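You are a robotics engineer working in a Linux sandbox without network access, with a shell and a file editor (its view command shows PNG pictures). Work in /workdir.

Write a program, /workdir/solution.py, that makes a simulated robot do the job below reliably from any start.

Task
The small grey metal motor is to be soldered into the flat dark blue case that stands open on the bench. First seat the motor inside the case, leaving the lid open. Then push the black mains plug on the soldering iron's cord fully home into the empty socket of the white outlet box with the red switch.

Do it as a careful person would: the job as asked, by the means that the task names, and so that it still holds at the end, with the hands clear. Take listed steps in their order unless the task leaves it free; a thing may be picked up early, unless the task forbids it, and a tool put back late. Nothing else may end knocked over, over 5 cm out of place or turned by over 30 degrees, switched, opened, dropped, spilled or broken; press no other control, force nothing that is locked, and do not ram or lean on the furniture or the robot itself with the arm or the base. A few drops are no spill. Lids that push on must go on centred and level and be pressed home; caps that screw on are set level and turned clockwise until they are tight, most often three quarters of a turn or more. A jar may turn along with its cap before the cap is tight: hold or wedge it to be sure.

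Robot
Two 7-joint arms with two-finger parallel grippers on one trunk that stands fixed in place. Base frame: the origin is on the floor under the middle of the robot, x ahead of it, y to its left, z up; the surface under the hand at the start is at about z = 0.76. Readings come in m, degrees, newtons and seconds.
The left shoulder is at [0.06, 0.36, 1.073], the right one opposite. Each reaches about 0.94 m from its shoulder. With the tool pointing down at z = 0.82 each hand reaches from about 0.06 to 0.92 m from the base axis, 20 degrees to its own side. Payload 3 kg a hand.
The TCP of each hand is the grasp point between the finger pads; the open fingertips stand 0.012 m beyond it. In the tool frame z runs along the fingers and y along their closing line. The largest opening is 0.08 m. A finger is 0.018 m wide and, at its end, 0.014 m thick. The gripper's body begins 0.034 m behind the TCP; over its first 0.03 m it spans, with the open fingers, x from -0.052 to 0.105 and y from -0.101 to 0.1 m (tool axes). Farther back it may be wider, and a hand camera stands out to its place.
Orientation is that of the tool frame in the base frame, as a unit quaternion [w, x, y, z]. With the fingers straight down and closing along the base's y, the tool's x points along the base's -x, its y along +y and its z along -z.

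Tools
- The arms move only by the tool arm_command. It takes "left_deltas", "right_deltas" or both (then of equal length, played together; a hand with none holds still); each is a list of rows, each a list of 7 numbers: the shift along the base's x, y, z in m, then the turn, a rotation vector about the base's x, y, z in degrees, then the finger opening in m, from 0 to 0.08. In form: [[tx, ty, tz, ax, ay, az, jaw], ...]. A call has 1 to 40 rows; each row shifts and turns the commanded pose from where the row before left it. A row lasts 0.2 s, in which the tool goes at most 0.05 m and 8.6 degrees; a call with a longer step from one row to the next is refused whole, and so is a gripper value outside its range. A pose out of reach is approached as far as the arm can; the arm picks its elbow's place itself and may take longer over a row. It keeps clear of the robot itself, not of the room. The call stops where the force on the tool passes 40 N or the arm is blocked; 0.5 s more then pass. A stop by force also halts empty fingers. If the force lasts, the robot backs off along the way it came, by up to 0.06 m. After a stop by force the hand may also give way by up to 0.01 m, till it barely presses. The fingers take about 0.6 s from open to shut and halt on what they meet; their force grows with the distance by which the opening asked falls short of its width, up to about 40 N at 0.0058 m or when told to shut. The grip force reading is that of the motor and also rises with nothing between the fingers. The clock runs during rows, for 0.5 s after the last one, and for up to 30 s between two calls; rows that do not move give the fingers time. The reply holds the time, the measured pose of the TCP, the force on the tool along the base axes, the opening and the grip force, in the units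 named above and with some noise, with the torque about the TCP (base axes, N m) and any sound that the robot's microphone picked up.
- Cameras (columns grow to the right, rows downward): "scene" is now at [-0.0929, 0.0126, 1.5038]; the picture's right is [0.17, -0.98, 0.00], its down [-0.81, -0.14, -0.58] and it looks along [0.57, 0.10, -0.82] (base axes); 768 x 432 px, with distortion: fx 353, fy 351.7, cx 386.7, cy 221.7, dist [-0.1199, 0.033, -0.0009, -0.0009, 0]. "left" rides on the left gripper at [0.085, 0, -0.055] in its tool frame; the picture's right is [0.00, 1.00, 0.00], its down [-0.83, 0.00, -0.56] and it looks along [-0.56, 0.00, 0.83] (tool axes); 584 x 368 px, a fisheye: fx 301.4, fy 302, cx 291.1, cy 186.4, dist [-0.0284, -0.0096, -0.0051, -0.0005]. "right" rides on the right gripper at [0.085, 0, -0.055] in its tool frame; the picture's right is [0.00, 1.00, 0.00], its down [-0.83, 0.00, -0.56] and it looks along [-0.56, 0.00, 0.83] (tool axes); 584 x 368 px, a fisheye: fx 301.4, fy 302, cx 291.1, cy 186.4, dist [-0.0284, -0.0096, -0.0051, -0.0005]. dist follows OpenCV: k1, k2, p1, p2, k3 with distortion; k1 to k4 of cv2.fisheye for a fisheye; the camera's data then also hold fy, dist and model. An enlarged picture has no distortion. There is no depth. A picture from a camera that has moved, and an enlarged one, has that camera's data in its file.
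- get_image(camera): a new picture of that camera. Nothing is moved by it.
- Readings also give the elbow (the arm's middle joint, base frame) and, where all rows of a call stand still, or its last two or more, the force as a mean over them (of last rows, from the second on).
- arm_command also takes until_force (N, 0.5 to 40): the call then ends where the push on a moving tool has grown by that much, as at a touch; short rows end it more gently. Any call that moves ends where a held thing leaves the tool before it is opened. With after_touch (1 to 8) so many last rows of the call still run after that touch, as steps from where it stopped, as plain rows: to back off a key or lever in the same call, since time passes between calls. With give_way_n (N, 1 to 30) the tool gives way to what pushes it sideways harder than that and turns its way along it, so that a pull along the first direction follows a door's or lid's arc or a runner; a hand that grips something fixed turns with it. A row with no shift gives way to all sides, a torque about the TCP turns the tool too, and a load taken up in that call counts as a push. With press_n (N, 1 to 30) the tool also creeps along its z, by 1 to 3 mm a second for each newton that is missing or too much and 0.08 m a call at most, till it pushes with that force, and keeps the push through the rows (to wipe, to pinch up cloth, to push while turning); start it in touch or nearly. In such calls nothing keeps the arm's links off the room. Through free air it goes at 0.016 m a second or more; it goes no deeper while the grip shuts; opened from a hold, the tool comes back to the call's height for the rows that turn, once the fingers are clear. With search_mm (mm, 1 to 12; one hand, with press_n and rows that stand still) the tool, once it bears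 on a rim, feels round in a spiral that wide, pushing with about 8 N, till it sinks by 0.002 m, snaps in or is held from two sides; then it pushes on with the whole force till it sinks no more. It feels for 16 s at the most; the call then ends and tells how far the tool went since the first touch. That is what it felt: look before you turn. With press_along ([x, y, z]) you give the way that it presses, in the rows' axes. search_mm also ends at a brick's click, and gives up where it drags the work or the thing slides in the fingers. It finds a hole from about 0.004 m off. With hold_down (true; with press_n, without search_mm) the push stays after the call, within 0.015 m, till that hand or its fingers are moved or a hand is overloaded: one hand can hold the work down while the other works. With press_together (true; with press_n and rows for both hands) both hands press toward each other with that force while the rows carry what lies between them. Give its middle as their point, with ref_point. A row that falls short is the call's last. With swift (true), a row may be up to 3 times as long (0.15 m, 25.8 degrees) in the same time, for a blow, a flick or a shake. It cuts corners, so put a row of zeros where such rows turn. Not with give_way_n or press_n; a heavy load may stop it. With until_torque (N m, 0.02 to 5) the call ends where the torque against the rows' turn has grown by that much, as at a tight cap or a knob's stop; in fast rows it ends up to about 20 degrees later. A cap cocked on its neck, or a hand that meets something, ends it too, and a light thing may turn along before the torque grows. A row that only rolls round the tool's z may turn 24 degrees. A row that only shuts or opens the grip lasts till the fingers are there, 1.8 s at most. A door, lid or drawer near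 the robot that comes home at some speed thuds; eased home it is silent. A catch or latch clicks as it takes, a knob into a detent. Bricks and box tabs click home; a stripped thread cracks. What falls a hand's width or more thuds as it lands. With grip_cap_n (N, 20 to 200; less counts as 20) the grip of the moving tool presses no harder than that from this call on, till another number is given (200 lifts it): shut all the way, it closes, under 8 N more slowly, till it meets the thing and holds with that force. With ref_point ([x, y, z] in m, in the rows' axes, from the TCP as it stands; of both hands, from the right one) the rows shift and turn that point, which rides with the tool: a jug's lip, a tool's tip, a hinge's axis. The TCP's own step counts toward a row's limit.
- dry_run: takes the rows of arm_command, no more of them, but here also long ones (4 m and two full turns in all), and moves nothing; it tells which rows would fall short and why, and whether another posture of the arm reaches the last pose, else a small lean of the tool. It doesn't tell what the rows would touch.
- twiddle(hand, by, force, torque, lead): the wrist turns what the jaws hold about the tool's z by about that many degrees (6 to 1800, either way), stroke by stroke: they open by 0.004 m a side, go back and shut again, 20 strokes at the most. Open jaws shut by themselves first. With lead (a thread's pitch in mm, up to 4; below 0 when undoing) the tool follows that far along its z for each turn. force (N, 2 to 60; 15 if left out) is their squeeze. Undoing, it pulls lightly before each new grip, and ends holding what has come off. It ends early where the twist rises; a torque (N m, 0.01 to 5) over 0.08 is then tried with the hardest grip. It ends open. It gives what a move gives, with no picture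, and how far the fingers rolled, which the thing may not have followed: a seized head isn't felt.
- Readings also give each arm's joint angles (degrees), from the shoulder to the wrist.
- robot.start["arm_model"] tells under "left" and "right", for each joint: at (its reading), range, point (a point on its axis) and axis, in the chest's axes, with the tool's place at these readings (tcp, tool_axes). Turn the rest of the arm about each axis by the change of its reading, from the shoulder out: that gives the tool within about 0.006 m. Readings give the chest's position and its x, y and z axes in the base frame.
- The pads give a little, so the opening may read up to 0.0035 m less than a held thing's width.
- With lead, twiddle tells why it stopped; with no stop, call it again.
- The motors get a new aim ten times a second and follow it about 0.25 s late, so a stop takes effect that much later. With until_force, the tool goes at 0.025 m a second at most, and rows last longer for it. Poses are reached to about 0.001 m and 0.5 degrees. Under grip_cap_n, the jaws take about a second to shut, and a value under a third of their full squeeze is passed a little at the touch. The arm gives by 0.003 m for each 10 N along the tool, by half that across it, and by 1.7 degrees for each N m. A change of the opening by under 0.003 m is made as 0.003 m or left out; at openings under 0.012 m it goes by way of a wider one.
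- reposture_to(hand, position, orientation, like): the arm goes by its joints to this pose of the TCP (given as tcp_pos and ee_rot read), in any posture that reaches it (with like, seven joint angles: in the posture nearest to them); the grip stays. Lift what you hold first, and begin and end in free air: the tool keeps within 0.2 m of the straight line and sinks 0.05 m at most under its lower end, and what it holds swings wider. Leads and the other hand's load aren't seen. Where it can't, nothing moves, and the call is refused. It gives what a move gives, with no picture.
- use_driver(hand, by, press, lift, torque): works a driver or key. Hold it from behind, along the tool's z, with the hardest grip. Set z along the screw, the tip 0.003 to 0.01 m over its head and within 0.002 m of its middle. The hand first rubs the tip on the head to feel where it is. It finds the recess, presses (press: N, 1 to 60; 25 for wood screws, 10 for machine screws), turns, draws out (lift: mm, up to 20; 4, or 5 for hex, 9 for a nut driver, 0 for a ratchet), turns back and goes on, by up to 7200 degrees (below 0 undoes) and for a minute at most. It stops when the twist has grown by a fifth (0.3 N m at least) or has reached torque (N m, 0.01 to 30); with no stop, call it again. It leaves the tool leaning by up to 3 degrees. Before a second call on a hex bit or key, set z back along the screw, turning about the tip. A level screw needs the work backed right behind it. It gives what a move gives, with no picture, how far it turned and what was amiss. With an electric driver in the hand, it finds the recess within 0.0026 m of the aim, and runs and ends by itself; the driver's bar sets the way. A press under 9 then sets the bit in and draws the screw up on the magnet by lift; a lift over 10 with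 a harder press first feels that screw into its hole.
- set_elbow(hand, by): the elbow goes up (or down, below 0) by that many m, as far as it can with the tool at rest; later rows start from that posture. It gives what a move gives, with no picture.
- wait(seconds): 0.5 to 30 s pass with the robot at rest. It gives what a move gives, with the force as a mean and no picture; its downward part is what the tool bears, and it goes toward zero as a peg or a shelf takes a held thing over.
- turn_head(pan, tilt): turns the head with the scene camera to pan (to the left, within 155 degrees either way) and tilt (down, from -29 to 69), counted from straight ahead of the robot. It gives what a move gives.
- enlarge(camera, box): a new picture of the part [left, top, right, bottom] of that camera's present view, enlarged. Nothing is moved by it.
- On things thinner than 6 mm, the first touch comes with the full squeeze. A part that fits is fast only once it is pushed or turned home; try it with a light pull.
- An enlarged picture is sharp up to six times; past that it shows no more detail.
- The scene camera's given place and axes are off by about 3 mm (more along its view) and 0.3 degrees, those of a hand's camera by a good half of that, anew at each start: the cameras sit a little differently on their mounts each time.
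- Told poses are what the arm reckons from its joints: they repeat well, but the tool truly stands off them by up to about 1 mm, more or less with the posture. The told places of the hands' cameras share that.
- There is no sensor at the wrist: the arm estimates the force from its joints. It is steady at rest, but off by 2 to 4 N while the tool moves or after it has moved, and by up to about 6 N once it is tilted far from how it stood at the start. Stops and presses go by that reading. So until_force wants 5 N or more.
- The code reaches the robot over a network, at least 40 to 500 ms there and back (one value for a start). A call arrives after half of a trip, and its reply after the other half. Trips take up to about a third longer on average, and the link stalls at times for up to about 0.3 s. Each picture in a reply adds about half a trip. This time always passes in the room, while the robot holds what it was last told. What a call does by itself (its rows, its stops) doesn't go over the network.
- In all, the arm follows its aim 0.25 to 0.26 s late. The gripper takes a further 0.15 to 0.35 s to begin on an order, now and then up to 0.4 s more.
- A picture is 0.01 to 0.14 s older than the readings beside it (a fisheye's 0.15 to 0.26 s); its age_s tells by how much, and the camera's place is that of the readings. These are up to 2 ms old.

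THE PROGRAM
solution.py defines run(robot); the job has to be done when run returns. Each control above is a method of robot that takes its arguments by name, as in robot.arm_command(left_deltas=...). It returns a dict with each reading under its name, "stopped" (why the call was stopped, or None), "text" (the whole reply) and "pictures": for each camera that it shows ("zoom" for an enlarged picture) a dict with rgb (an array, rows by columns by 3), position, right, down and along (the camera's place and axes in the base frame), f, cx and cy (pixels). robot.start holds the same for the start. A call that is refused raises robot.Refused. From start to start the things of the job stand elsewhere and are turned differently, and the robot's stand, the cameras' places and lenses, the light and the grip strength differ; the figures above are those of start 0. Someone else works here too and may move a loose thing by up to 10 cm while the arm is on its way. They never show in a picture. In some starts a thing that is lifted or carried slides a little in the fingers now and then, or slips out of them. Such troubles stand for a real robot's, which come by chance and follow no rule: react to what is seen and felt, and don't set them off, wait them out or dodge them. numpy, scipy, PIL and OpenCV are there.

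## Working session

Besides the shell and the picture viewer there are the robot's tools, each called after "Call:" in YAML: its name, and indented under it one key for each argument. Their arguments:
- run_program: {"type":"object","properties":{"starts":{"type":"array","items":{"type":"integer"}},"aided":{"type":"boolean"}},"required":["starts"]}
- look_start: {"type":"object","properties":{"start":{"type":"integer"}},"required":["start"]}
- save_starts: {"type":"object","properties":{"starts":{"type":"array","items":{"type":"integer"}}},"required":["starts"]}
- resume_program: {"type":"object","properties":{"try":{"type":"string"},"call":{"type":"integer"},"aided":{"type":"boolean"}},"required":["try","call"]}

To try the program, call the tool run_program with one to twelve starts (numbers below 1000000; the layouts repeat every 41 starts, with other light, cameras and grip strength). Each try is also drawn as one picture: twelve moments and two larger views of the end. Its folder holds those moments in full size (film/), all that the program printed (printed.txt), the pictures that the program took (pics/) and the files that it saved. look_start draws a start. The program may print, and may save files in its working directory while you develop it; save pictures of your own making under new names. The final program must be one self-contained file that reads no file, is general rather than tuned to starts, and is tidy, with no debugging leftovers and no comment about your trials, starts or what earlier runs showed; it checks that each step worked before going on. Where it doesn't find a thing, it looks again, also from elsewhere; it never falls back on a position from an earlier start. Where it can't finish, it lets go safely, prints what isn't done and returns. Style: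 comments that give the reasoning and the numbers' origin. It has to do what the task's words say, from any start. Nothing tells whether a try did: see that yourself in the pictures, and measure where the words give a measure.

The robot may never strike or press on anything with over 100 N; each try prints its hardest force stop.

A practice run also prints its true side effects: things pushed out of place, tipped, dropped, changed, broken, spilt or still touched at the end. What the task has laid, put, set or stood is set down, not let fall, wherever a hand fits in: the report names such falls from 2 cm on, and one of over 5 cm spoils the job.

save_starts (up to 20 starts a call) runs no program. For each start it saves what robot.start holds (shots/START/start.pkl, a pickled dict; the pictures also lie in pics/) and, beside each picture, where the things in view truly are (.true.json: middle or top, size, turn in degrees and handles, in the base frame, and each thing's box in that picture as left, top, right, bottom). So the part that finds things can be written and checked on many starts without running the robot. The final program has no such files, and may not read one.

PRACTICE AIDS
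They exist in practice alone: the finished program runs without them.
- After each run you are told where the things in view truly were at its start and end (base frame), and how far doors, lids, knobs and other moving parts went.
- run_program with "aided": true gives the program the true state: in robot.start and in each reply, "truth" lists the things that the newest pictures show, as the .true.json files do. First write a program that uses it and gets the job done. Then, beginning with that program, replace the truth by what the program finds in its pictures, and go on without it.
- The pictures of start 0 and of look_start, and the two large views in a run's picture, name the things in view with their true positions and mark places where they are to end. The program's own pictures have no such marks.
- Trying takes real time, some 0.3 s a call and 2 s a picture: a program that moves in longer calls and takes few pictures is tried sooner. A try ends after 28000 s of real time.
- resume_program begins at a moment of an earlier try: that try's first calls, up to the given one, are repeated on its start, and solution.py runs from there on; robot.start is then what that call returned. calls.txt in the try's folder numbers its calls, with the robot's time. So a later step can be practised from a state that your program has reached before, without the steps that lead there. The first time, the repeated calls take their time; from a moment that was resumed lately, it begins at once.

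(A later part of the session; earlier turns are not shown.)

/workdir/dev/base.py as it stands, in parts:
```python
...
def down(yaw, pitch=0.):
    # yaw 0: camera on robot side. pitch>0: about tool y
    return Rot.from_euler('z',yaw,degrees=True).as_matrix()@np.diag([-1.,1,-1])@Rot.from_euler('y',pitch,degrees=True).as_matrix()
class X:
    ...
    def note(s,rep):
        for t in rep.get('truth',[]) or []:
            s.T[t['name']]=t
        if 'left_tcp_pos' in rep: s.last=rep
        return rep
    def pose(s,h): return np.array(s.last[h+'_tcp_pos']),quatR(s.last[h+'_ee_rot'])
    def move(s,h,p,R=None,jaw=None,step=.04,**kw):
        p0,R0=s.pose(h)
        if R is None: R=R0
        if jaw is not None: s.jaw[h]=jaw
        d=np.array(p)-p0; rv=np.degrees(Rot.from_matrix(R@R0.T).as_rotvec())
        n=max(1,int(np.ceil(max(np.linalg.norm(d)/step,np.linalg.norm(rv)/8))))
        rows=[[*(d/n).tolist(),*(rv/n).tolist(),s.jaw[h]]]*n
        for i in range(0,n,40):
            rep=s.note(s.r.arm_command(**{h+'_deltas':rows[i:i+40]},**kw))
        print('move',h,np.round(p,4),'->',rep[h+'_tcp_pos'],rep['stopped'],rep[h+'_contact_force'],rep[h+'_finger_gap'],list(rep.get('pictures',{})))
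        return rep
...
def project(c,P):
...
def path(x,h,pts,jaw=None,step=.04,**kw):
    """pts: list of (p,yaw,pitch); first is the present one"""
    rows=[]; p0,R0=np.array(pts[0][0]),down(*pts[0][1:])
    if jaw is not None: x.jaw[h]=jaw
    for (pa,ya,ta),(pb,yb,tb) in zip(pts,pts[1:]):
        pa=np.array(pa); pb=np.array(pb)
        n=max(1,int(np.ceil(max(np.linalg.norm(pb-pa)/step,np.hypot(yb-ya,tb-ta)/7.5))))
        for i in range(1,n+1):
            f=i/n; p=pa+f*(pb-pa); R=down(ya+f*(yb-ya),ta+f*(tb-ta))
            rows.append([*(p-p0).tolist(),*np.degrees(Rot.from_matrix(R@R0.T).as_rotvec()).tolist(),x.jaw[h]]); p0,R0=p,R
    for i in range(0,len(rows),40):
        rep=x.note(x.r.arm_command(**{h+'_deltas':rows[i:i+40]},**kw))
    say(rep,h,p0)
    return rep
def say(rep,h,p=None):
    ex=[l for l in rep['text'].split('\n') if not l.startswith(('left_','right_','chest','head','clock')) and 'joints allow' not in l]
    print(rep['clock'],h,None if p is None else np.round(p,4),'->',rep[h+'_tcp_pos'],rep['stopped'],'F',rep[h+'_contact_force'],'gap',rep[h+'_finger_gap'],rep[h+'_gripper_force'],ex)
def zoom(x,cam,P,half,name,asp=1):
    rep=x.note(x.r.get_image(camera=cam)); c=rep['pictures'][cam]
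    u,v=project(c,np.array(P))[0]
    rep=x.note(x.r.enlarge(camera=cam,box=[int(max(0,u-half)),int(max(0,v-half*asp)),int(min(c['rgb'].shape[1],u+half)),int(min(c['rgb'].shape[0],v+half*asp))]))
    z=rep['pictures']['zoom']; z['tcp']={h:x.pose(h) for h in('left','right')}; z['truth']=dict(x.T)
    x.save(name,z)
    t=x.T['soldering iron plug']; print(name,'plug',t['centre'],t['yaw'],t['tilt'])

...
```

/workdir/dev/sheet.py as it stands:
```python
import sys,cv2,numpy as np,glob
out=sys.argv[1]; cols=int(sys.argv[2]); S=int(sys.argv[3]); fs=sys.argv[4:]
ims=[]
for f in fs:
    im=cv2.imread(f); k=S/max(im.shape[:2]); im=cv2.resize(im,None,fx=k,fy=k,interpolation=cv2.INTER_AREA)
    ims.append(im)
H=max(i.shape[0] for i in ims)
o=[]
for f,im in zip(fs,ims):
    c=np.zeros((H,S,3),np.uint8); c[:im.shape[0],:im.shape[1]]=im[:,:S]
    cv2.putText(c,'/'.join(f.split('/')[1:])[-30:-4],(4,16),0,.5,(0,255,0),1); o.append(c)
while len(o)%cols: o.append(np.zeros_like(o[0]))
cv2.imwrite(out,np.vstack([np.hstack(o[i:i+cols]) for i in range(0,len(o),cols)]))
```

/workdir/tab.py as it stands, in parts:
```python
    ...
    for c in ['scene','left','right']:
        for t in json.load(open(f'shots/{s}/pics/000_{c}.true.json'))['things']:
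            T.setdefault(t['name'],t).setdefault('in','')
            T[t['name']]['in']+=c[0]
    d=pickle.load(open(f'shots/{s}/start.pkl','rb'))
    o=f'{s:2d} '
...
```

Call:
run_program:
  starts: [20]
  aided: true

```text
start 20: the program ran to its end; ended at 66 s after 42 calls; force stops 0; side effects: iron plug is still touched; iron cord is still touched; picture: runs/009_start20/film.png
truly, at the start (base frame, m): small motor middle [0.292, 0.102, 0.77], turned -143.0 degrees; flat bit case middle [0.554, 0.136, 0.768], turned 84.0 degrees; soldering iron plug middle [0.73, 0.04, 0.781], turned 59.0 degrees; socket middle [0.885, 0.04, 0.79], turned -90.0 degrees; bit case lid middle [0.549, 0.092, 0.816], turned to 95.0 degrees (shut 0.0, open 95.0); steel parts dish middle [0.67, -0.18, 0.77], turned -90.0 degrees; white solvent dish middle [0.59, -0.29, 0.777], turned -90.0 degrees; soldering iron cord middle [0.61, 0.28, 0.765]; large screwdriver middle [0.71, 0.335, 0.771], turned -15.0 degrees; blue bottle cap middle [0.75, -0.295, 0.871], turned -90.0 degrees; nipper handle middle [0.715, 0.34, 0.778], turned to 29.8 degrees (shut 0.0, open 30.0); small screwdriver middle [0.733, 0.292, 0.767], turned -18.0 degrees; alcohol bottle middle [0.75, -0.295, 0.818], turned -90.0 degrees; spliced stiff wire middle [0.772, -0.194, 0.763], turned -82.0 degrees; wire nippers middle [0.708, 0.387, 0.767], turned 5.0 degrees
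truly, at the end (base frame, m): small motor middle [0.292, 0.102, 0.77], turned -143.0 degrees; flat bit case middle [0.554, 0.136, 0.768], turned 84.0 degrees; soldering iron plug middle [0.895, 0.038, 0.817], turned -90.0 degrees; socket middle [0.885, 0.04, 0.79], turned -90.0 degrees; bench outlet switch middle [0.886, -0.026, 0.796], turned to -12.0 degrees (shut -12.0, open 12.0); test lamp middle [0.84, -0.145, 0.784], turned -85.0 degrees; spliced stiff wire middle [0.772, -0.194, 0.763], turned -82.0 degrees; rusty old soldering tip middle [0.936, 0.226, 0.767], turned -145.0 degrees; black bit tray middle [0.922, 0.237, 0.772], turned -93.0 degrees; worn soldering tip middle [0.934, 0.236, 0.767], turned -143.0 degrees; worn soldering tip middle [0.904, 0.242, 0.767], turned -113.0 degrees; steel parts dish middle [0.67, -0.18, 0.77], turned -90.0 degrees; soldering iron stand middle [1.028, 0.203, 0.803], turned -82.0 degrees; stand solder reel middle [1.03, 0.225, 0.812], turned to 0.0 degrees (shut -720.0, open 720.0); alcohol bottle middle [0.75, -0.295, 0.818], turned -90.0 degrees; black spare relay middle [1.069, -0.122, 0.775], turned -70.0 degrees
truly, parts that move: bit case lid turns from 0 (shut) to 95 (open) degrees: 95 at the start, 95 to 95 on the way, 95 at the end; nipper handle turns from 0 (shut) to 30 (open) degrees: 29.8 at the start, 29.8 to 29.8 on the way, 29.8 at the end; tweezer leaf turns from 0 (shut) to 3 (open) degrees: 3.2 at the start, 3.2 to 3.2 on the way, 3.2 at the end; bench outlet switch turns from -12 (shut) to 12 (open) degrees: -12 at the start, -12 to -12 on the way, -12 at the end; stand solder reel turns from -720 (shut) to 720 (open) degrees: 0 at the start, 0 to 0 on the way, 0 at the end
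move right [ 0.4  -0.45  1.07] -> [0.3996, -0.4495, 1.0706] None [-0.4, 1.0, 0.2] 0.0799 []
move left [0.4  0.45 1.07] -> [0.399, 0.4497, 1.0694] None [0.2, -1.0, 1.6] 0.0799 []
9.2 left [0.7351 0.0369 0.8465] -> [0.7361, 0.0368, 0.848] None F [-1.1, -0.8, 0.4] gap 0.0599 0.2 []
10.8 left [0.7351 0.0369 0.7965] -> [0.7355, 0.0367, 0.7971] None F [0.1, 0.0, 1.4] gap 0.0599 0.0 []
13.3 left [0.7351 0.0369 0.7965] -> [0.7356, 0.037, 0.7973] None F [0.2, -0.1, 1.3] gap 0.034 18.8 []
19.5 left [0.75   0.04   0.9465] -> [0.7499, 0.0406, 0.9477] None F [-1.1, -0.3, 0.3] gap 0.034 19.6 []
move right [ 0.7443 -0.0802  0.9766] -> [0.7442, -0.08, 0.9765] None [0.4, 1.1, -0.1] 0.0799 []
b0 plug [0.756, 0.042, 0.931] -89.0 0
move right [ 0.7448 -0.069   0.8942] -> [0.7449, -0.0694, 0.8946] None [-1.1, 0.5, -0.4] 0.0799 []
28.1 left [0.75   0.04   0.8065] -> [0.7491, 0.0405, 0.807] None F [0.0, -0.8, 0.6] gap 0.034 20.0 []
30.1 left [0.75   0.04   0.7915] -> [0.7492, 0.0398, 0.7943] None F [0.0, -3.0, 7.4] gap 0.034 19.2 []
b1 plug [0.756, 0.04, 0.781] -90.0 1
b2 plug [0.756, 0.04, 0.781] -90.0 1
34.5 left [0.7489 0.04   0.7913] -> [0.7487, 0.0406, 0.7922] None F [-0.2, -0.4, 0.7] gap 0.034 19.8 []
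b3 plug [0.758, 0.041, 0.782] -90.0 16
38.6 left [0.7479 0.04   0.7909] -> [0.7486, 0.0406, 0.7909] None F [-1.1, -0.6, 1.0] gap 0.034 19.6 []
b4 plug [0.761, 0.041, 0.783] -90.0 32
41.2 left [0.7479 0.04   0.7909] -> [0.7484, 0.0407, 0.7912] None F [-1.0, -1.0, 1.2] gap 0.034 38.9 []
42.9 left [0.8069 0.04   0.8589] -> [0.8068, 0.0415, 0.8596] None F [-0.5, -0.2, -0.7] gap 0.034 39.4 []
b5 plug [0.819, 0.042, 0.851] -90.0 32
move right [ 0.8091 -0.0818  0.9075] -> [0.8039, -0.0814, 0.9036] None [-19.8, -1.3, -4.0] 0.0802 []
48.2 left [0.8769 0.04   0.8429] -> [0.8776, 0.0413, 0.8432] None F [-0.1, 0.7, -0.7] gap 0.034 38.8 []
b6 plug [0.89, 0.042, 0.835] -90.0 32
50.9 left None -> [0.8774, 0.0411, 0.8336] None F [0.9, -0.3, 1.9] gap 0.034 38.8 []
54.8 left None -> [0.88, 0.0393, 0.8248] None F [-7.7, 1.2, 26.2] gap 0.034 39.2 []
b7 plug [0.893, 0.04, 0.819] -90.0 38
59.5 left None -> [0.8816, 0.0397, 0.8228] None F [-6.3, 2.0, 27.1] gap 0.034 39.1 []
b7 plug [0.895, 0.04, 0.818] -90.0 41
64.3 left None -> [0.8812, 0.037, 0.8208] None F [-5.2, -1.4, 27.7] gap 0.034 39.4 []
b7 plug [0.895, 0.038, 0.817] -90.0 44
b8 plug [0.895, 0.038, 0.817] -90.0 44
```

```bash
cd /workdir; d=$(ls -d runs/*|tail -1); head -19 $d/printed.txt|cut -c1-250; python3 dev/sheet.py pics/a.png 3 520 $d/b?.png
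```

```text
move right [ 0.4  -0.45  1.07] -> [0.3996, -0.4495, 1.0706] None [-0.4, 1.0, 0.2] 0.0799 []
move left [0.4  0.45 1.07] -> [0.399, 0.4497, 1.0694] None [0.2, -1.0, 1.6] 0.0799 []
9.2 left [0.7351 0.0369 0.8465] -> [0.7361, 0.0368, 0.848] None F [-1.1, -0.8, 0.4] gap 0.0599 0.2 []
10.8 left [0.7351 0.0369 0.7965] -> [0.7355, 0.0367, 0.7971] None F [0.1, 0.0, 1.4] gap 0.0599 0.0 []
13.3 left [0.7351 0.0369 0.7965] -> [0.7356, 0.037, 0.7973] None F [0.2, -0.1, 1.3] gap 0.034 18.8 []
19.5 left [0.75   0.04   0.9465] -> [0.7499, 0.0406, 0.9477] None F [-1.1, -0.3, 0.3] gap 0.034 19.6 []
move right [ 0.7443 -0.0802  0.9766] -> [0.7442, -0.08, 0.9765] None [0.4, 1.1, -0.1] 0.0799 []
b0 plug [0.756, 0.042, 0.931] -89.0 0
move right [ 0.7448 -0.069   0.8942] -> [0.7449, -0.0694, 0.8946] None [-1.1, 0.5, -0.4] 0.0799 []
28.1 left [0.75   0.04   0.8065] -> [0.7491, 0.0405, 0.807] None F [0.0, -0.8, 0.6] gap 0.034 20.0 []
30.1 left [0.75   0.04   0.7915] -> [0.7492, 0.0398, 0.7943] None F [0.0, -3.0, 7.4] gap 0.034 19.2 []
b1 plug [0.756, 0.04, 0.781] -90.0 1
b2 plug [0.756, 0.04, 0.781] -90.0 1
34.5 left [0.7489 0.04   0.7913] -> [0.7487, 0.0406, 0.7922] None F [-0.2, -0.4, 0.7] gap 0.034 19.8 []
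b3 plug [0.758, 0.041, 0.782] -90.0 16
38.6 left [0.7479 0.04   0.7909] -> [0.7486, 0.0406, 0.7909] None F [-1.1, -0.6, 1.0] gap 0.034 19.6 []
b4 plug [0.761, 0.041, 0.783] -90.0 32
41.2 left [0.7479 0.04   0.7909] -> [0.7484, 0.0407, 0.7912] None F [-1.0, -1.0, 1.2] gap 0.034 38.9 []
42.9 left [0.8069 0.04   0.8589] -> [0.8068, 0.0415, 0.8596] None F [-0.5, -0.2, -0.7] gap 0.034 39.4 []
```

View /workdir/pics/a.png

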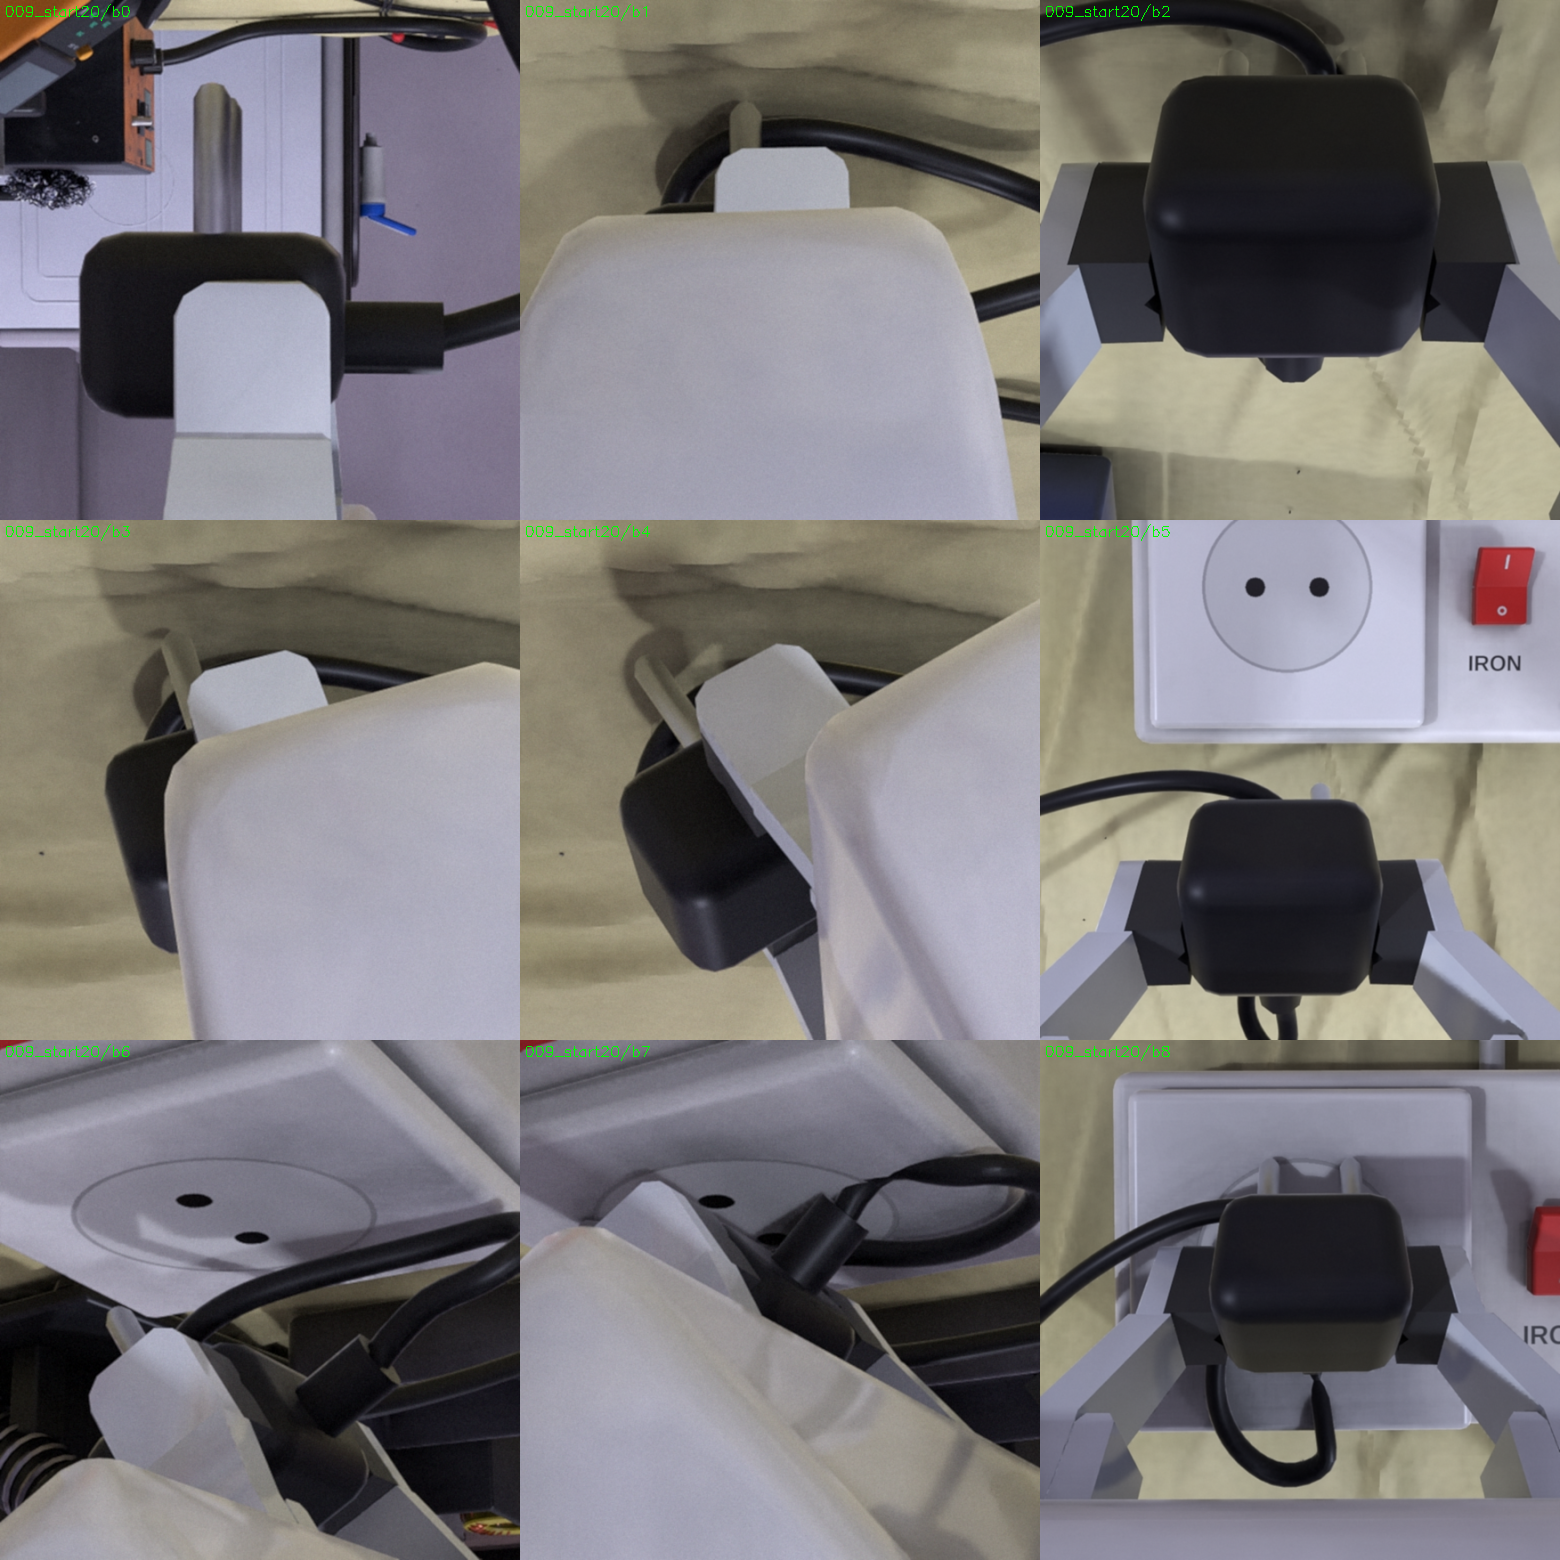

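```bash
cd /workdir; ls . dev runs; cat > dev/ortho.py <<'E'
import sys; sys.path.insert(0,'dev')
from base import *
import json
def truth(s):
    T={}
    for c in ['scene','left','right']:
        for t in json.load(open(f'shots/{s}/pics/000_{c}.true.json'))['things']: T.setdefault(t['name'],t)
    return T
if __name__=='__main__':
  ims=[]
  for s in range(30):
    d=pickle.load(open(f'shots/{s}/start.pkl','rb')); T=truth(s); so=T['socket']['centre']
    X,Y=np.meshgrid(so[0]+.06-np.arange(330)*.0015,so[1]+.32-np.arange(380)*.0015,indexing='ij')
    c=d['pictures']['left']
    uv=project(c,np.c_[X.ravel(),Y.ravel(),np.full(X.size,.77)]).astype(np.float32).reshape(*X.shape,2)
    im=cv2.remap(c['rgb'][...,::-1],uv[...,0],uv[...,1],cv2.INTER_CUBIC)
    cv2.putText(im,f"{s} cord {(T['soldering iron plug']['yaw']-90+180)%360-180:.0f}",(5,20),0,0.6,(0,255,0),2); ims.append(im)
  cv2.imwrite('pics/a.png',np.vstack([np.hstack(ims[i:i+6]) for i in range(0,30,6)]))
E
python3 dev/ortho.py
```

```text
.:
dev
mont.py
pics
runs
shots
solution.py
start0
tab.py

dev:
base.py
kin.py
meas1.py
sheet.py

runs:
002_start1
004_start0
005_start0
006_start4
007_start20
008_start20
008_start26
008_start3
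008_start9
009_start20
```

View /workdir/pics/a.png

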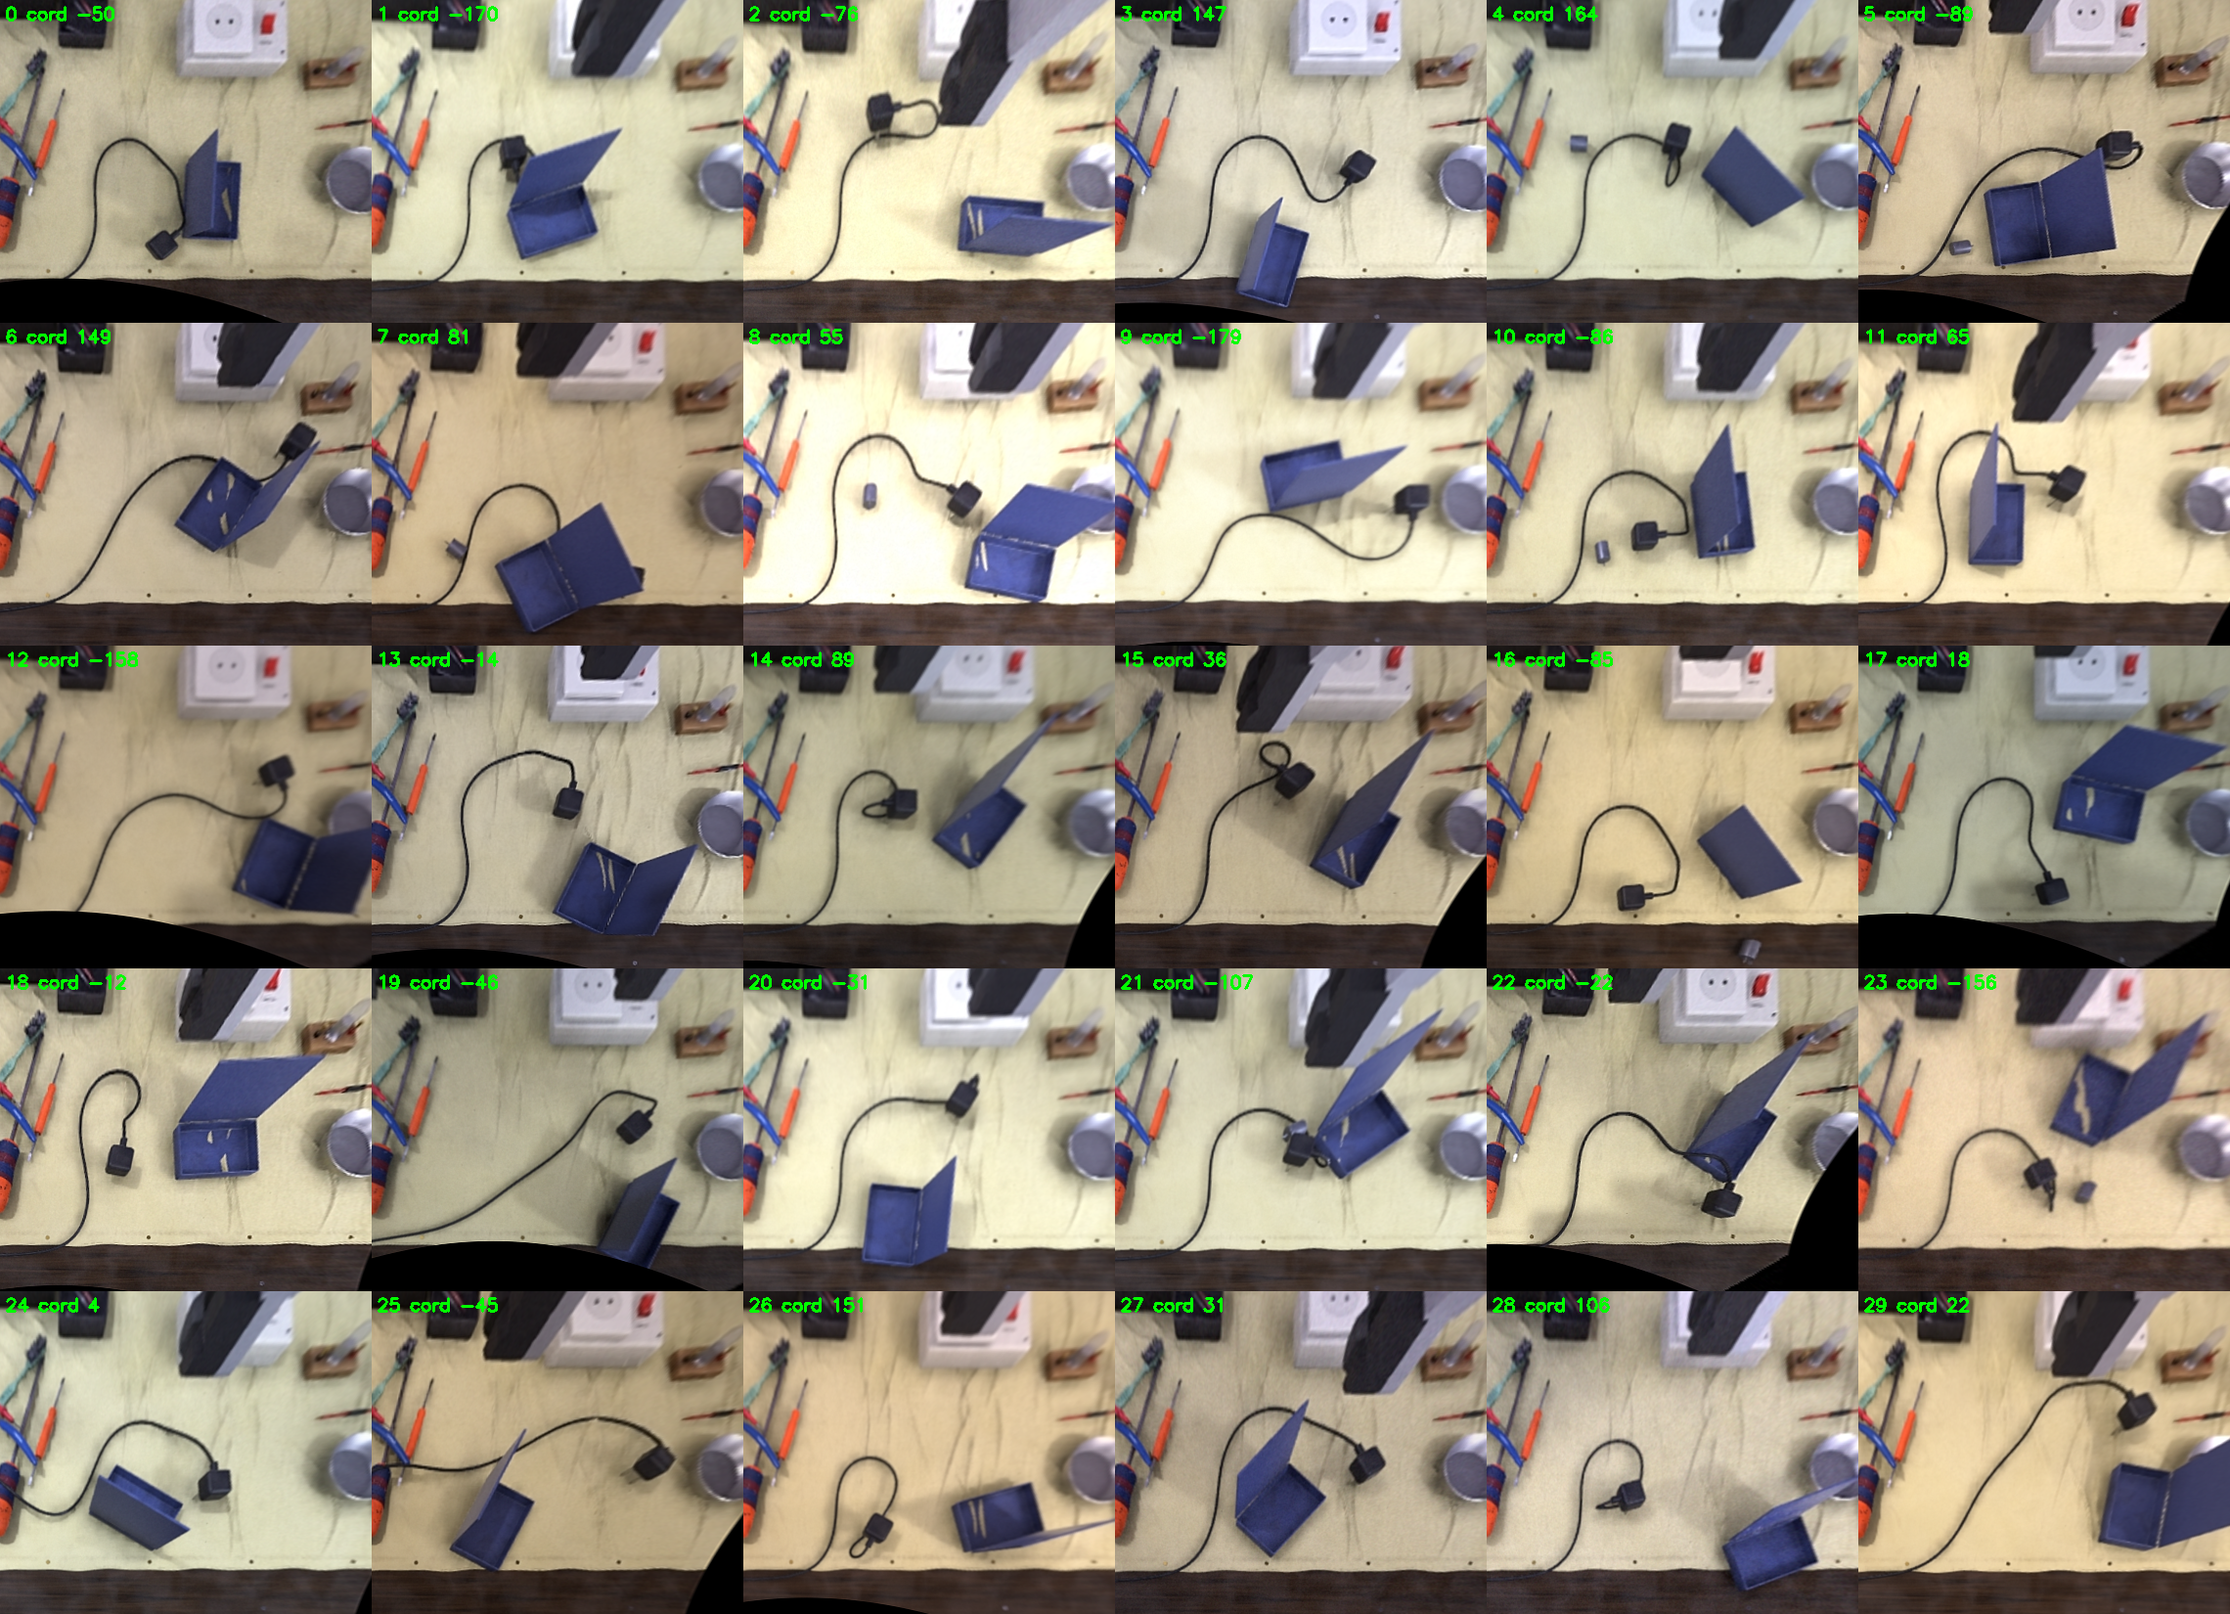

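```bash
cd /workdir; cat > dev/geo.py <<'E'
import numpy as np
from scipy.spatial.transform import Rotation as Rot
BENCH=.76
def turn(axis,deg): return Rot.from_euler(axis,deg,degrees=True).as_matrix()
def hand_axes(heading,pitch):
    """camera side of the hand towards heading, fingers pitched that way"""
    return turn('z',heading)@np.diag([1.,-1,-1])@turn('y',pitch)
class Arm:
    def __init__(s,m,chest):
        s.at=np.array(m['at']); s.lo,s.hi=np.array(m['range']).T
        s.point=np.array(m['point'])+chest; s.axis=np.array(m['axis']); s.axis/=np.linalg.norm(s.axis,axis=1)[:,None]
        s.tcp=np.array(m['tcp'])+chest; s.tool=Rot.from_matrix(np.array(m['tool_axes']).T).as_matrix()
    def fk(s,q):
        n=len(q); R=np.tile(np.eye(3),(n,1,1)); t=np.zeros((n,3)); P=[];A=[]
        for j in range(7):
            a=R@s.axis[j]; p=R@s.point[j]+t; P.append(p); A.append(a)
            Rj=Rot.from_rotvec(a*np.radians(q[:,j,None]-s.at[j])).as_matrix()
            R=Rj@R; t=np.einsum('nij,nj->ni',Rj,t-p)+p
        return R@s.tcp+t,R@s.tool,np.stack(P,1),np.stack(A,1)
    def ik(s,q,p,R,it=6,margin=3.):
        q=q.copy(); lo=s.lo+margin; hi=s.hi-margin; lo[3]=30
        for _ in range(it):
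            t,Rt,P,A=s.fk(q)
            e=np.c_[p-t,.3*Rot.from_matrix(R@Rt.transpose(0,2,1)).as_rotvec()]
            e*=np.minimum(1,.08/np.linalg.norm(e,axis=1).clip(1e-9))[:,None]
            J=np.concatenate([np.cross(A,t[:,None]-P),.3*A],2).transpose(0,2,1)
            for k in range(2):
                dq=np.degrees((J.transpose(0,2,1)@np.linalg.solve(J@J.transpose(0,2,1)+1e-4*np.eye(6),e[...,None]))[...,0])
                J=J*~(((q<=lo)&(dq<0))|((q>=hi)&(dq>0)))[:,None]
            q=np.clip(q+dq*np.minimum(1,20/np.abs(dq).max(1,keepdims=True).clip(1e-9)),lo,hi)
        t,Rt,_,_=s.fk(q)
        return q,np.linalg.norm(np.c_[p-t,.3*Rot.from_matrix(R@Rt.transpose(0,2,1)).as_rotvec()],axis=1)
    def spheres(s,q):
        t,R,P,A=s.fk(q); w=P[:,5]; a=A[:,5]; f=A[:,4]*np.sign(((w-P[:,3])*A[:,4]).sum(1))[:,None]; z=R[:,:,2]
        C=[w-.005*a,w+.04*a,w+.08*a,w+.08*a-.07*f,w+.04*a-.15*f,w-.23*f,(w+t-.207*z)/2]+[t-k*z for k in(.135,.17,.21,.25)]
        return np.stack(C,1),np.array([.058,.058,.058,.05,.06,.06,.05,.05,.05,.05,.05])
def hand_boxes(gap):
    g=gap/2
    B=[(-.019,.019,-.104,.104,-.05,-.033),(-.027,.027,-.104,.104,-.075,-.05),(-.032,.032,-.104,.104,-.155,-.075),
       (-.053,-.027,-.018,.018,-.086,-.043),(.072,.113,-.016,.016,-.085,-.045),(.03,.08,-.008,.008,-.1,-.068)]
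    for w,a,b,z0,z1 in[(.009,0,.014,-.006,.013),(.01,.008,.021,-.014,-.006),(.011,.011,.027,-.036,-.014)]:
        B+=[(-w,w,g+a,g+b,z0,z1),(-w,w,-g-b,-g-a,z0,z1)]
    B=np.array(B).reshape(-1,3,2); return B.mean(2),(B[...,1]-B[...,0])/2
def hand_clear(p,R,gap,pts):
    c,h=hand_boxes(gap); q=(pts-p)@R
    q=q[(np.abs(q-[.03,0,-.07])<[.12,.14,.12]).all(1)]
    low=(p[2]+c@R[2]-h@np.abs(R[2])).min()-BENCH
    if not len(q): return min(.035,low+.02)
    d=np.abs(q[:,None]-c)-h
    return min(.035,low+.02,(np.linalg.norm(d.clip(0),axis=2)+d.max(2).clip(None,0)).min())
def box_points(c,R,size,step=.006):
    g=np.stack(np.meshgrid(*[np.linspace(-1,1,max(2,int(s/step)+1)) for s in size],indexing='ij'),-1).reshape(-1,3)
    return c+(g[np.abs(g).max(1)==1]*np.array(size)/2)@R.T
def case_points(x,y,yaw):
    R=turn('z',yaw); c=np.array([x,y,BENCH])
    base=box_points(np.array([0,0,.0085]),np.eye(3),(.078,.118,.017)); base=base[(np.abs(base[:,:2])>[.038,.058]).any(1)]
    L=turn('y',-95); lid=box_points(np.array([-.039,0,.017])+L@[.039,0,.0015],L,(.078,.118,.003))
    return c+np.r_[base,lid]@R.T
E
cat > dev/study.py <<'E'
import sys; sys.path.insert(0,'dev')
from geo import *
from ortho import truth
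import pickle,time
def world(T):
    so=np.array(T['socket']['centre']); c=T['flat bit case']; o=so-[.885,.04,.79]; I=np.eye(3)
    P=[case_points(*c['centre'][:2],c['yaw'])]
    for ce,sz in[((.885,.0135,.78),(.09,.146,.04)),((.75,-.295,.82),(.05,.05,.12)),((.59,-.29,.777),(.076,.076,.035)),((.67,-.18,.77),(.1,.1,.02)),((.84,-.145,.784),(.03,.07,.05)),((.6,.365,.78),(.1,.04,.04)),((.7,.31,.775),(.15,.05,.03))]:
        P.append(box_points(o+ce,I,sz,.012))
    return np.concatenate(P)
def arm_clear(arm,q,pts):
    C,r=arm.spheres(q); hi=pts[pts[:,2]>.79]
    return np.array([(np.linalg.norm(c[:,None]-hi,axis=2)-r[:,None]).min() for c in C])
if __name__=='__main__':
  for s in range(30):
    d=pickle.load(open(f'shots/{s}/start.pkl','rb')); T=truth(s); pts=world(T); so=np.array(T['socket']['centre'])
    pl=np.array(T['soldering iron plug']['centre'])+[0,0,.0095]; cord=T['soldering iron plug']['yaw']-90
    res={}; ins={}
    for h in['left','right']:
        arm=Arm(d['arm_model'][h],np.array(d['chest position'])); sg=1 if h=='left' else -1
        C=[(ph,a) for ph in range(20,56,5) for a in(.006,.012)]
        R=np.array([hand_axes(0,ph) for ph,a in C]); p=np.array([[so[0]-a,so[1],.8155] for ph,a in C])-.004*R[:,:,2]
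        q,e=arm.ik(np.tile([22.,70,0,60,0,15,-158],(len(C),1)),p,R,30)
        cl=np.minimum(arm_clear(arm,q,pts),[hand_clear(p[i],R[i],.05,pts[:-0 or None][pts[:,2]>.802]) for i in range(len(C))])
        ok=[i for i in range(len(C)) if e[i]<.0005 and q[i,3]>35]
        ins[h]=[(C[i][0],C[i][1],round(cl[i]*1000)) for i in ok][:3]
        K=[(i,side,hd) for i in ok if cl[i]>.005 for side in(1,-1) for hd in (cord+(180 if side==1 else 0)+360*np.arange(-2,3)) if abs(hd)<290]
        if not K: continue
        I=[k[0] for k in K]; qq=q[I]; worst=np.zeros(len(K))
        Rg=np.array([hand_axes(hd,C[i][0]) for i,_,hd in K]); pg=np.array([pl+turn('z',hd)@[-C[i][1],0,.002] for i,_,hd in K])-.004*Rg[:,:,2]
        for f in np.linspace(0,1,13)[1:]:
            qq,e=arm.ik(qq,p[I]+f*(pg-p[I])+[-.05*np.sin(np.pi*f),0,.15*min(1,4*f)],np.array([hand_axes(hd*f,C[i][0]) for i,_,hd in K])); worst=np.maximum(worst,e)
        qq,e=arm.ik(qq,pg,Rg,10); worst=np.maximum(worst,e); ac=arm_clear(arm,qq,pts)
        for k,(i,side,hd) in enumerate(K):
            if worst[k]>.002: continue
            c=min(ac[k],cl[i],max(min(hand_clear(pg[k]+t*dd,Rg[k],.05,pts) for t in(0,.02,.04,.06,.09)) for dd in(-Rg[k][:,2],np.array([0,0,1.]))))
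            if c>res.get(side,(-1,))[0]+.001: res[side]=(round(c,3),h[0],C[i],int(hd))
    print(s,so[:2],'cord',(cord+180)%360-180,'back:',res.get(1),'fwd:',res.get(-1),'ins',[ (h[0],v[0]) for h,v in ins.items() if v])
E
time python3 dev/study.py | sed 's/np.float64//g'
```

```text
0 [0.885 0.04 ] cord -50.0 back: ((-0.012), 'l', (25, 0.012), 130) fwd: ((0.025), 'l', (35, 0.012), -50) ins [('l', (25, 0.012, 35)), ('r', (55, 0.012, 19))]
1 [0.885 0.04 ] cord -170.0 back: ((-0.012), 'l', (25, 0.012), 10) fwd: ((0.026), 'l', (30, 0.006), 190) ins [('l', (25, 0.012, 35)), ('r', (55, 0.012, -7))]
2 [0.885 0.04 ] cord -76.0 back: ((0.035), 'l', (25, 0.012), 104) fwd: None ins [('l', (25, 0.012, 35)), ('r', (55, 0.012, -25))]
3 [0.885 0.04 ] cord 147.0 back: ((0.033), 'l', (25, 0.012), -33) fwd: None ins [('l', (25, 0.012, 35)), ('r', (55, 0.012, 35))]
4 [0.885 0.04 ] cord 164.0 back: ((-0.01), 'l', (40, 0.012), -16) fwd: None ins [('l', (25, 0.012, 35)), ('r', (55, 0.012, -49))]
5 [0.885 0.04 ] cord -89.0 back: None fwd: None ins [('l', (30, 0.006, 35)), ('r', (55, 0.012, 6))]
6 [ 0.885 -0.01 ] cord 149.0 back: ((-0.012), 'r', (35, 0.006), -31) fwd: None ins [('l', (40, 0.012, 35)), ('r', (35, 0.006, 35))]
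7 [0.885 0.04 ] cord 81.0 back: ((-0.013), 'l', (25, 0.012), 261) fwd: ((0.035), 'l', (35, 0.012), 81) ins [('l', (25, 0.012, 35)), ('r', (55, 0.012, 24))]
8 [0.885 0.09 ] cord 55.0 back: ((0.017), 'l', (25, 0.012), 235) fwd: ((-0.012), 'l', (35, 0.006), 55) ins [('l', (20, 0.006, 35))]
9 [0.885 0.04 ] cord -179.0 back: ((0.023), 'l', (30, 0.012), 1) fwd: None ins [('l', (25, 0.012, 35)), ('r', (55, 0.012, -26))]
10 [0.885 0.04 ] cord -86.0 back: ((-0.007), 'l', (30, 0.006), 94) fwd: ((0.035), 'l', (30, 0.006), 274) ins [('l', (25, 0.012, 35)), ('r', (55, 0.012, -21))]
11 [0.885 0.04 ] cord 65.0 back: None fwd: ((0.035), 'l', (25, 0.012), 65) ins [('l', (25, 0.012, 35)), ('r', (55, 0.012, 35))]
12 [0.885 0.04 ] cord -158.0 back: ((0.028), 'l', (25, 0.012), 22) fwd: None ins [('l', (25, 0.012, 35)), ('r', (55, 0.012, 24))]
13 [0.885 0.04 ] cord -14.0 back: None fwd: ((0.025), 'l', (30, 0.006), -14) ins [('l', (25, 0.012, 35)), ('r', (55, 0.012, -24))]
14 [ 0.885 -0.16 ] cord 89.0 back: ((0.031), 'r', (30, 0.006), -91) fwd: ((-0.008), 'r', (20, 0.006), -271) ins [('r', (20, 0.006, 35))]
15 [ 0.885 -0.06 ] cord 36.0 back: None fwd: ((-0.006), 'r', (25, 0.006), 36) ins [('r', (25, 0.006, 35))]
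16 [0.885 0.09 ] cord -85.0 back: ((0.035), 'l', (20, 0.006), 95) fwd: ((0.035), 'l', (20, 0.006), 275) ins [('l', (20, 0.006, 35))]
17 [ 0.935 -0.11 ] cord 18.0 back: None fwd: ((0.022), 'r', (40, 0.012), 18) ins [('r', (40, 0.012, 22))]
18 [0.885 0.04 ] cord -12.0 back: ((0.012), 'l', (25, 0.012), 168) fwd: ((0.03), 'l', (25, 0.012), -12) ins [('l', (25, 0.012, 35)), ('r', (55, 0.012, 3))]
19 [ 0.885 -0.01 ] cord -46.0 back: None fwd: ((-0.012), 'r', (35, 0.006), -46) ins [('l', (40, 0.012, 35)), ('r', (35, 0.006, 35))]
20 [0.885 0.04 ] cord -31.0 back: None fwd: ((0.03), 'l', (25, 0.012), -31) ins [('l', (25, 0.012, 35)), ('r', (55, 0.012, 21))]
21 [0.885 0.04 ] cord -107.0 back: ((-0.009), 'l', (50, 0.012), 73) fwd: ((0.024), 'l', (25, 0.012), 253) ins [('l', (25, 0.012, 35)), ('r', (55, 0.012, -3))]
22 [ 0.885 -0.06 ] cord -22.0 back: ((-0.002), 'r', (25, 0.006), -202) fwd: ((0.035), 'r', (25, 0.006), -22) ins [('r', (25, 0.006, 35))]
23 [0.935 0.09 ] cord -156.0 back: None fwd: None ins [('l', (45, 0.012, 3))]
24 [0.935 0.09 ] cord 4.0 back: None fwd: ((-0.017), 'l', (45, 0.012), 4) ins [('l', (45, 0.012, 35))]
25 [0.885 0.04 ] cord -45.0 back: None fwd: ((0.035), 'l', (25, 0.012), -45) ins [('l', (25, 0.012, 35)), ('r', (55, 0.012, 35))]
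26 [0.885 0.04 ] cord 151.0 back: ((0.035), 'l', (25, 0.012), -29) fwd: ((0.035), 'l', (25, 0.012), 151) ins [('l', (25, 0.012, 35)), ('r', (55, 0.012, -18))]
27 [0.885 0.04 ] cord 31.0 back: None fwd: ((0.022), 'l', (25, 0.012), 31) ins [('l', (25, 0.012, 35)), ('r', (55, 0.012, 35))]
28 [ 0.885 -0.06 ] cord 106.0 back: ((0.035), 'r', (25, 0.006), -74) fwd: None ins [('r', (25, 0.006, 35))]
29 [0.885 0.04 ] cord 22.0 back: None fwd: ((0.019), 'l', (25, 0.012), 22) ins [('l', (25, 0.012, 35)), ('r', (55, 0.012, 34))]
real	0m4.012s
user	0m3.952s
sys	0m0.139s
```

```bash
cd /workdir; cat dev/base.py > solution.py; cat >> solution.py <<'E'
PLAN={(.752,.159):('left',30,104),(.688,-.067):('right',30,-91),(.577,.163):('left',30,-29),(.619,.047):('right',28,-74),(.66,-.068):('left',30,1),(.696,.156):('left',30,190),(.692,.072):('left',30,-14)}
def run(robot):
    x=X(robot)
    t=x.T['soldering iron plug']; pl=np.array(t['centre'])+[0,0,.0095]; so=np.array(x.T['socket']['centre'])
    h,th,head=PLAN[tuple(t['centre'][:2])]; sg=1 if h=='left' else -1; o='right' if sg>0 else 'left'
    yaw=head-180*sg; a=.008
    x.move(o,[.4,-.5*sg,1.07]); robot.turn_head(pan=-5*sg,tilt=45)
    e=np.array([np.cos(np.radians(head)),np.sin(np.radians(head)),0]); R=down(yaw,th)
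    g=pl-e*a+[0,0,.002]-R[:,2]*.004
    p0,_=x.pose(h); up=np.array([0,0,1.])
    path(x,h,[(p0,0,0),(g+up*.2,yaw,0),(g+up*.15,yaw,th),(g+up*.05,yaw,th)],jaw=.05)
    path(x,h,[(g+up*.05,yaw,th),(g,yaw,th)],step=.015)
    path(x,h,[(g,yaw,th),(g,yaw,th)],jaw=0)
    y2=-180*sg; R2=down(y2,th); tgt=np.array([so[0]-a,so[1],.8155])-R2[:,2]*.004
    hi=tgt+[-.06,0,.17]
    path(x,h,[(g,yaw,th),(g+up*.2,yaw,th),(hi,y2,th)],step=.025)
    zoom(x,'scene',hi+[-.05,.05,-.1],90,'c0',.56)
    path(x,h,[(hi,y2,th),(tgt+[-.01,0,.07],y2,th),(tgt+[0,0,.024],y2,th)],step=.015)
    zoom(x,h,tgt,140,'c1')
    D=h+'_deltas'
    rep=x.note(robot.arm_command(**{D:[[0,0,-.002,0,0,0,0]]*15},until_force=12))
    rep=x.note(robot.arm_command(**{D:[[0]*7]*20},press_n=30,press_along=[0,0,-1])); say(rep,h)
    rep=x.note(robot.arm_command(**{D:[[0]*7]*3})); say(rep,h)
    zoom(x,h,tgt,140,'c2')
    rep=x.note(robot.arm_command(**{D:[[0,0,0,0,0,0,.05]]}))
    p,_=x.pose(h)
    path(x,h,[(p,y2,th),(p+[-.03,0,.1],y2,th),([.45,.45*sg,1.1],y2/2,0)],jaw=.05)
    zoom(x,'scene',tgt+[-.1,.05,0],80,'c3',.56)
E
sed -i 's/^    say(rep,h,p0)$/    if rep["stopped"] or "leant" in rep["text"] or "reach" in rep["text"]: say(rep,h,p0)/; /^        print(.move.,h/d' solution.py dev/base.py
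```

```text
(no output)
```

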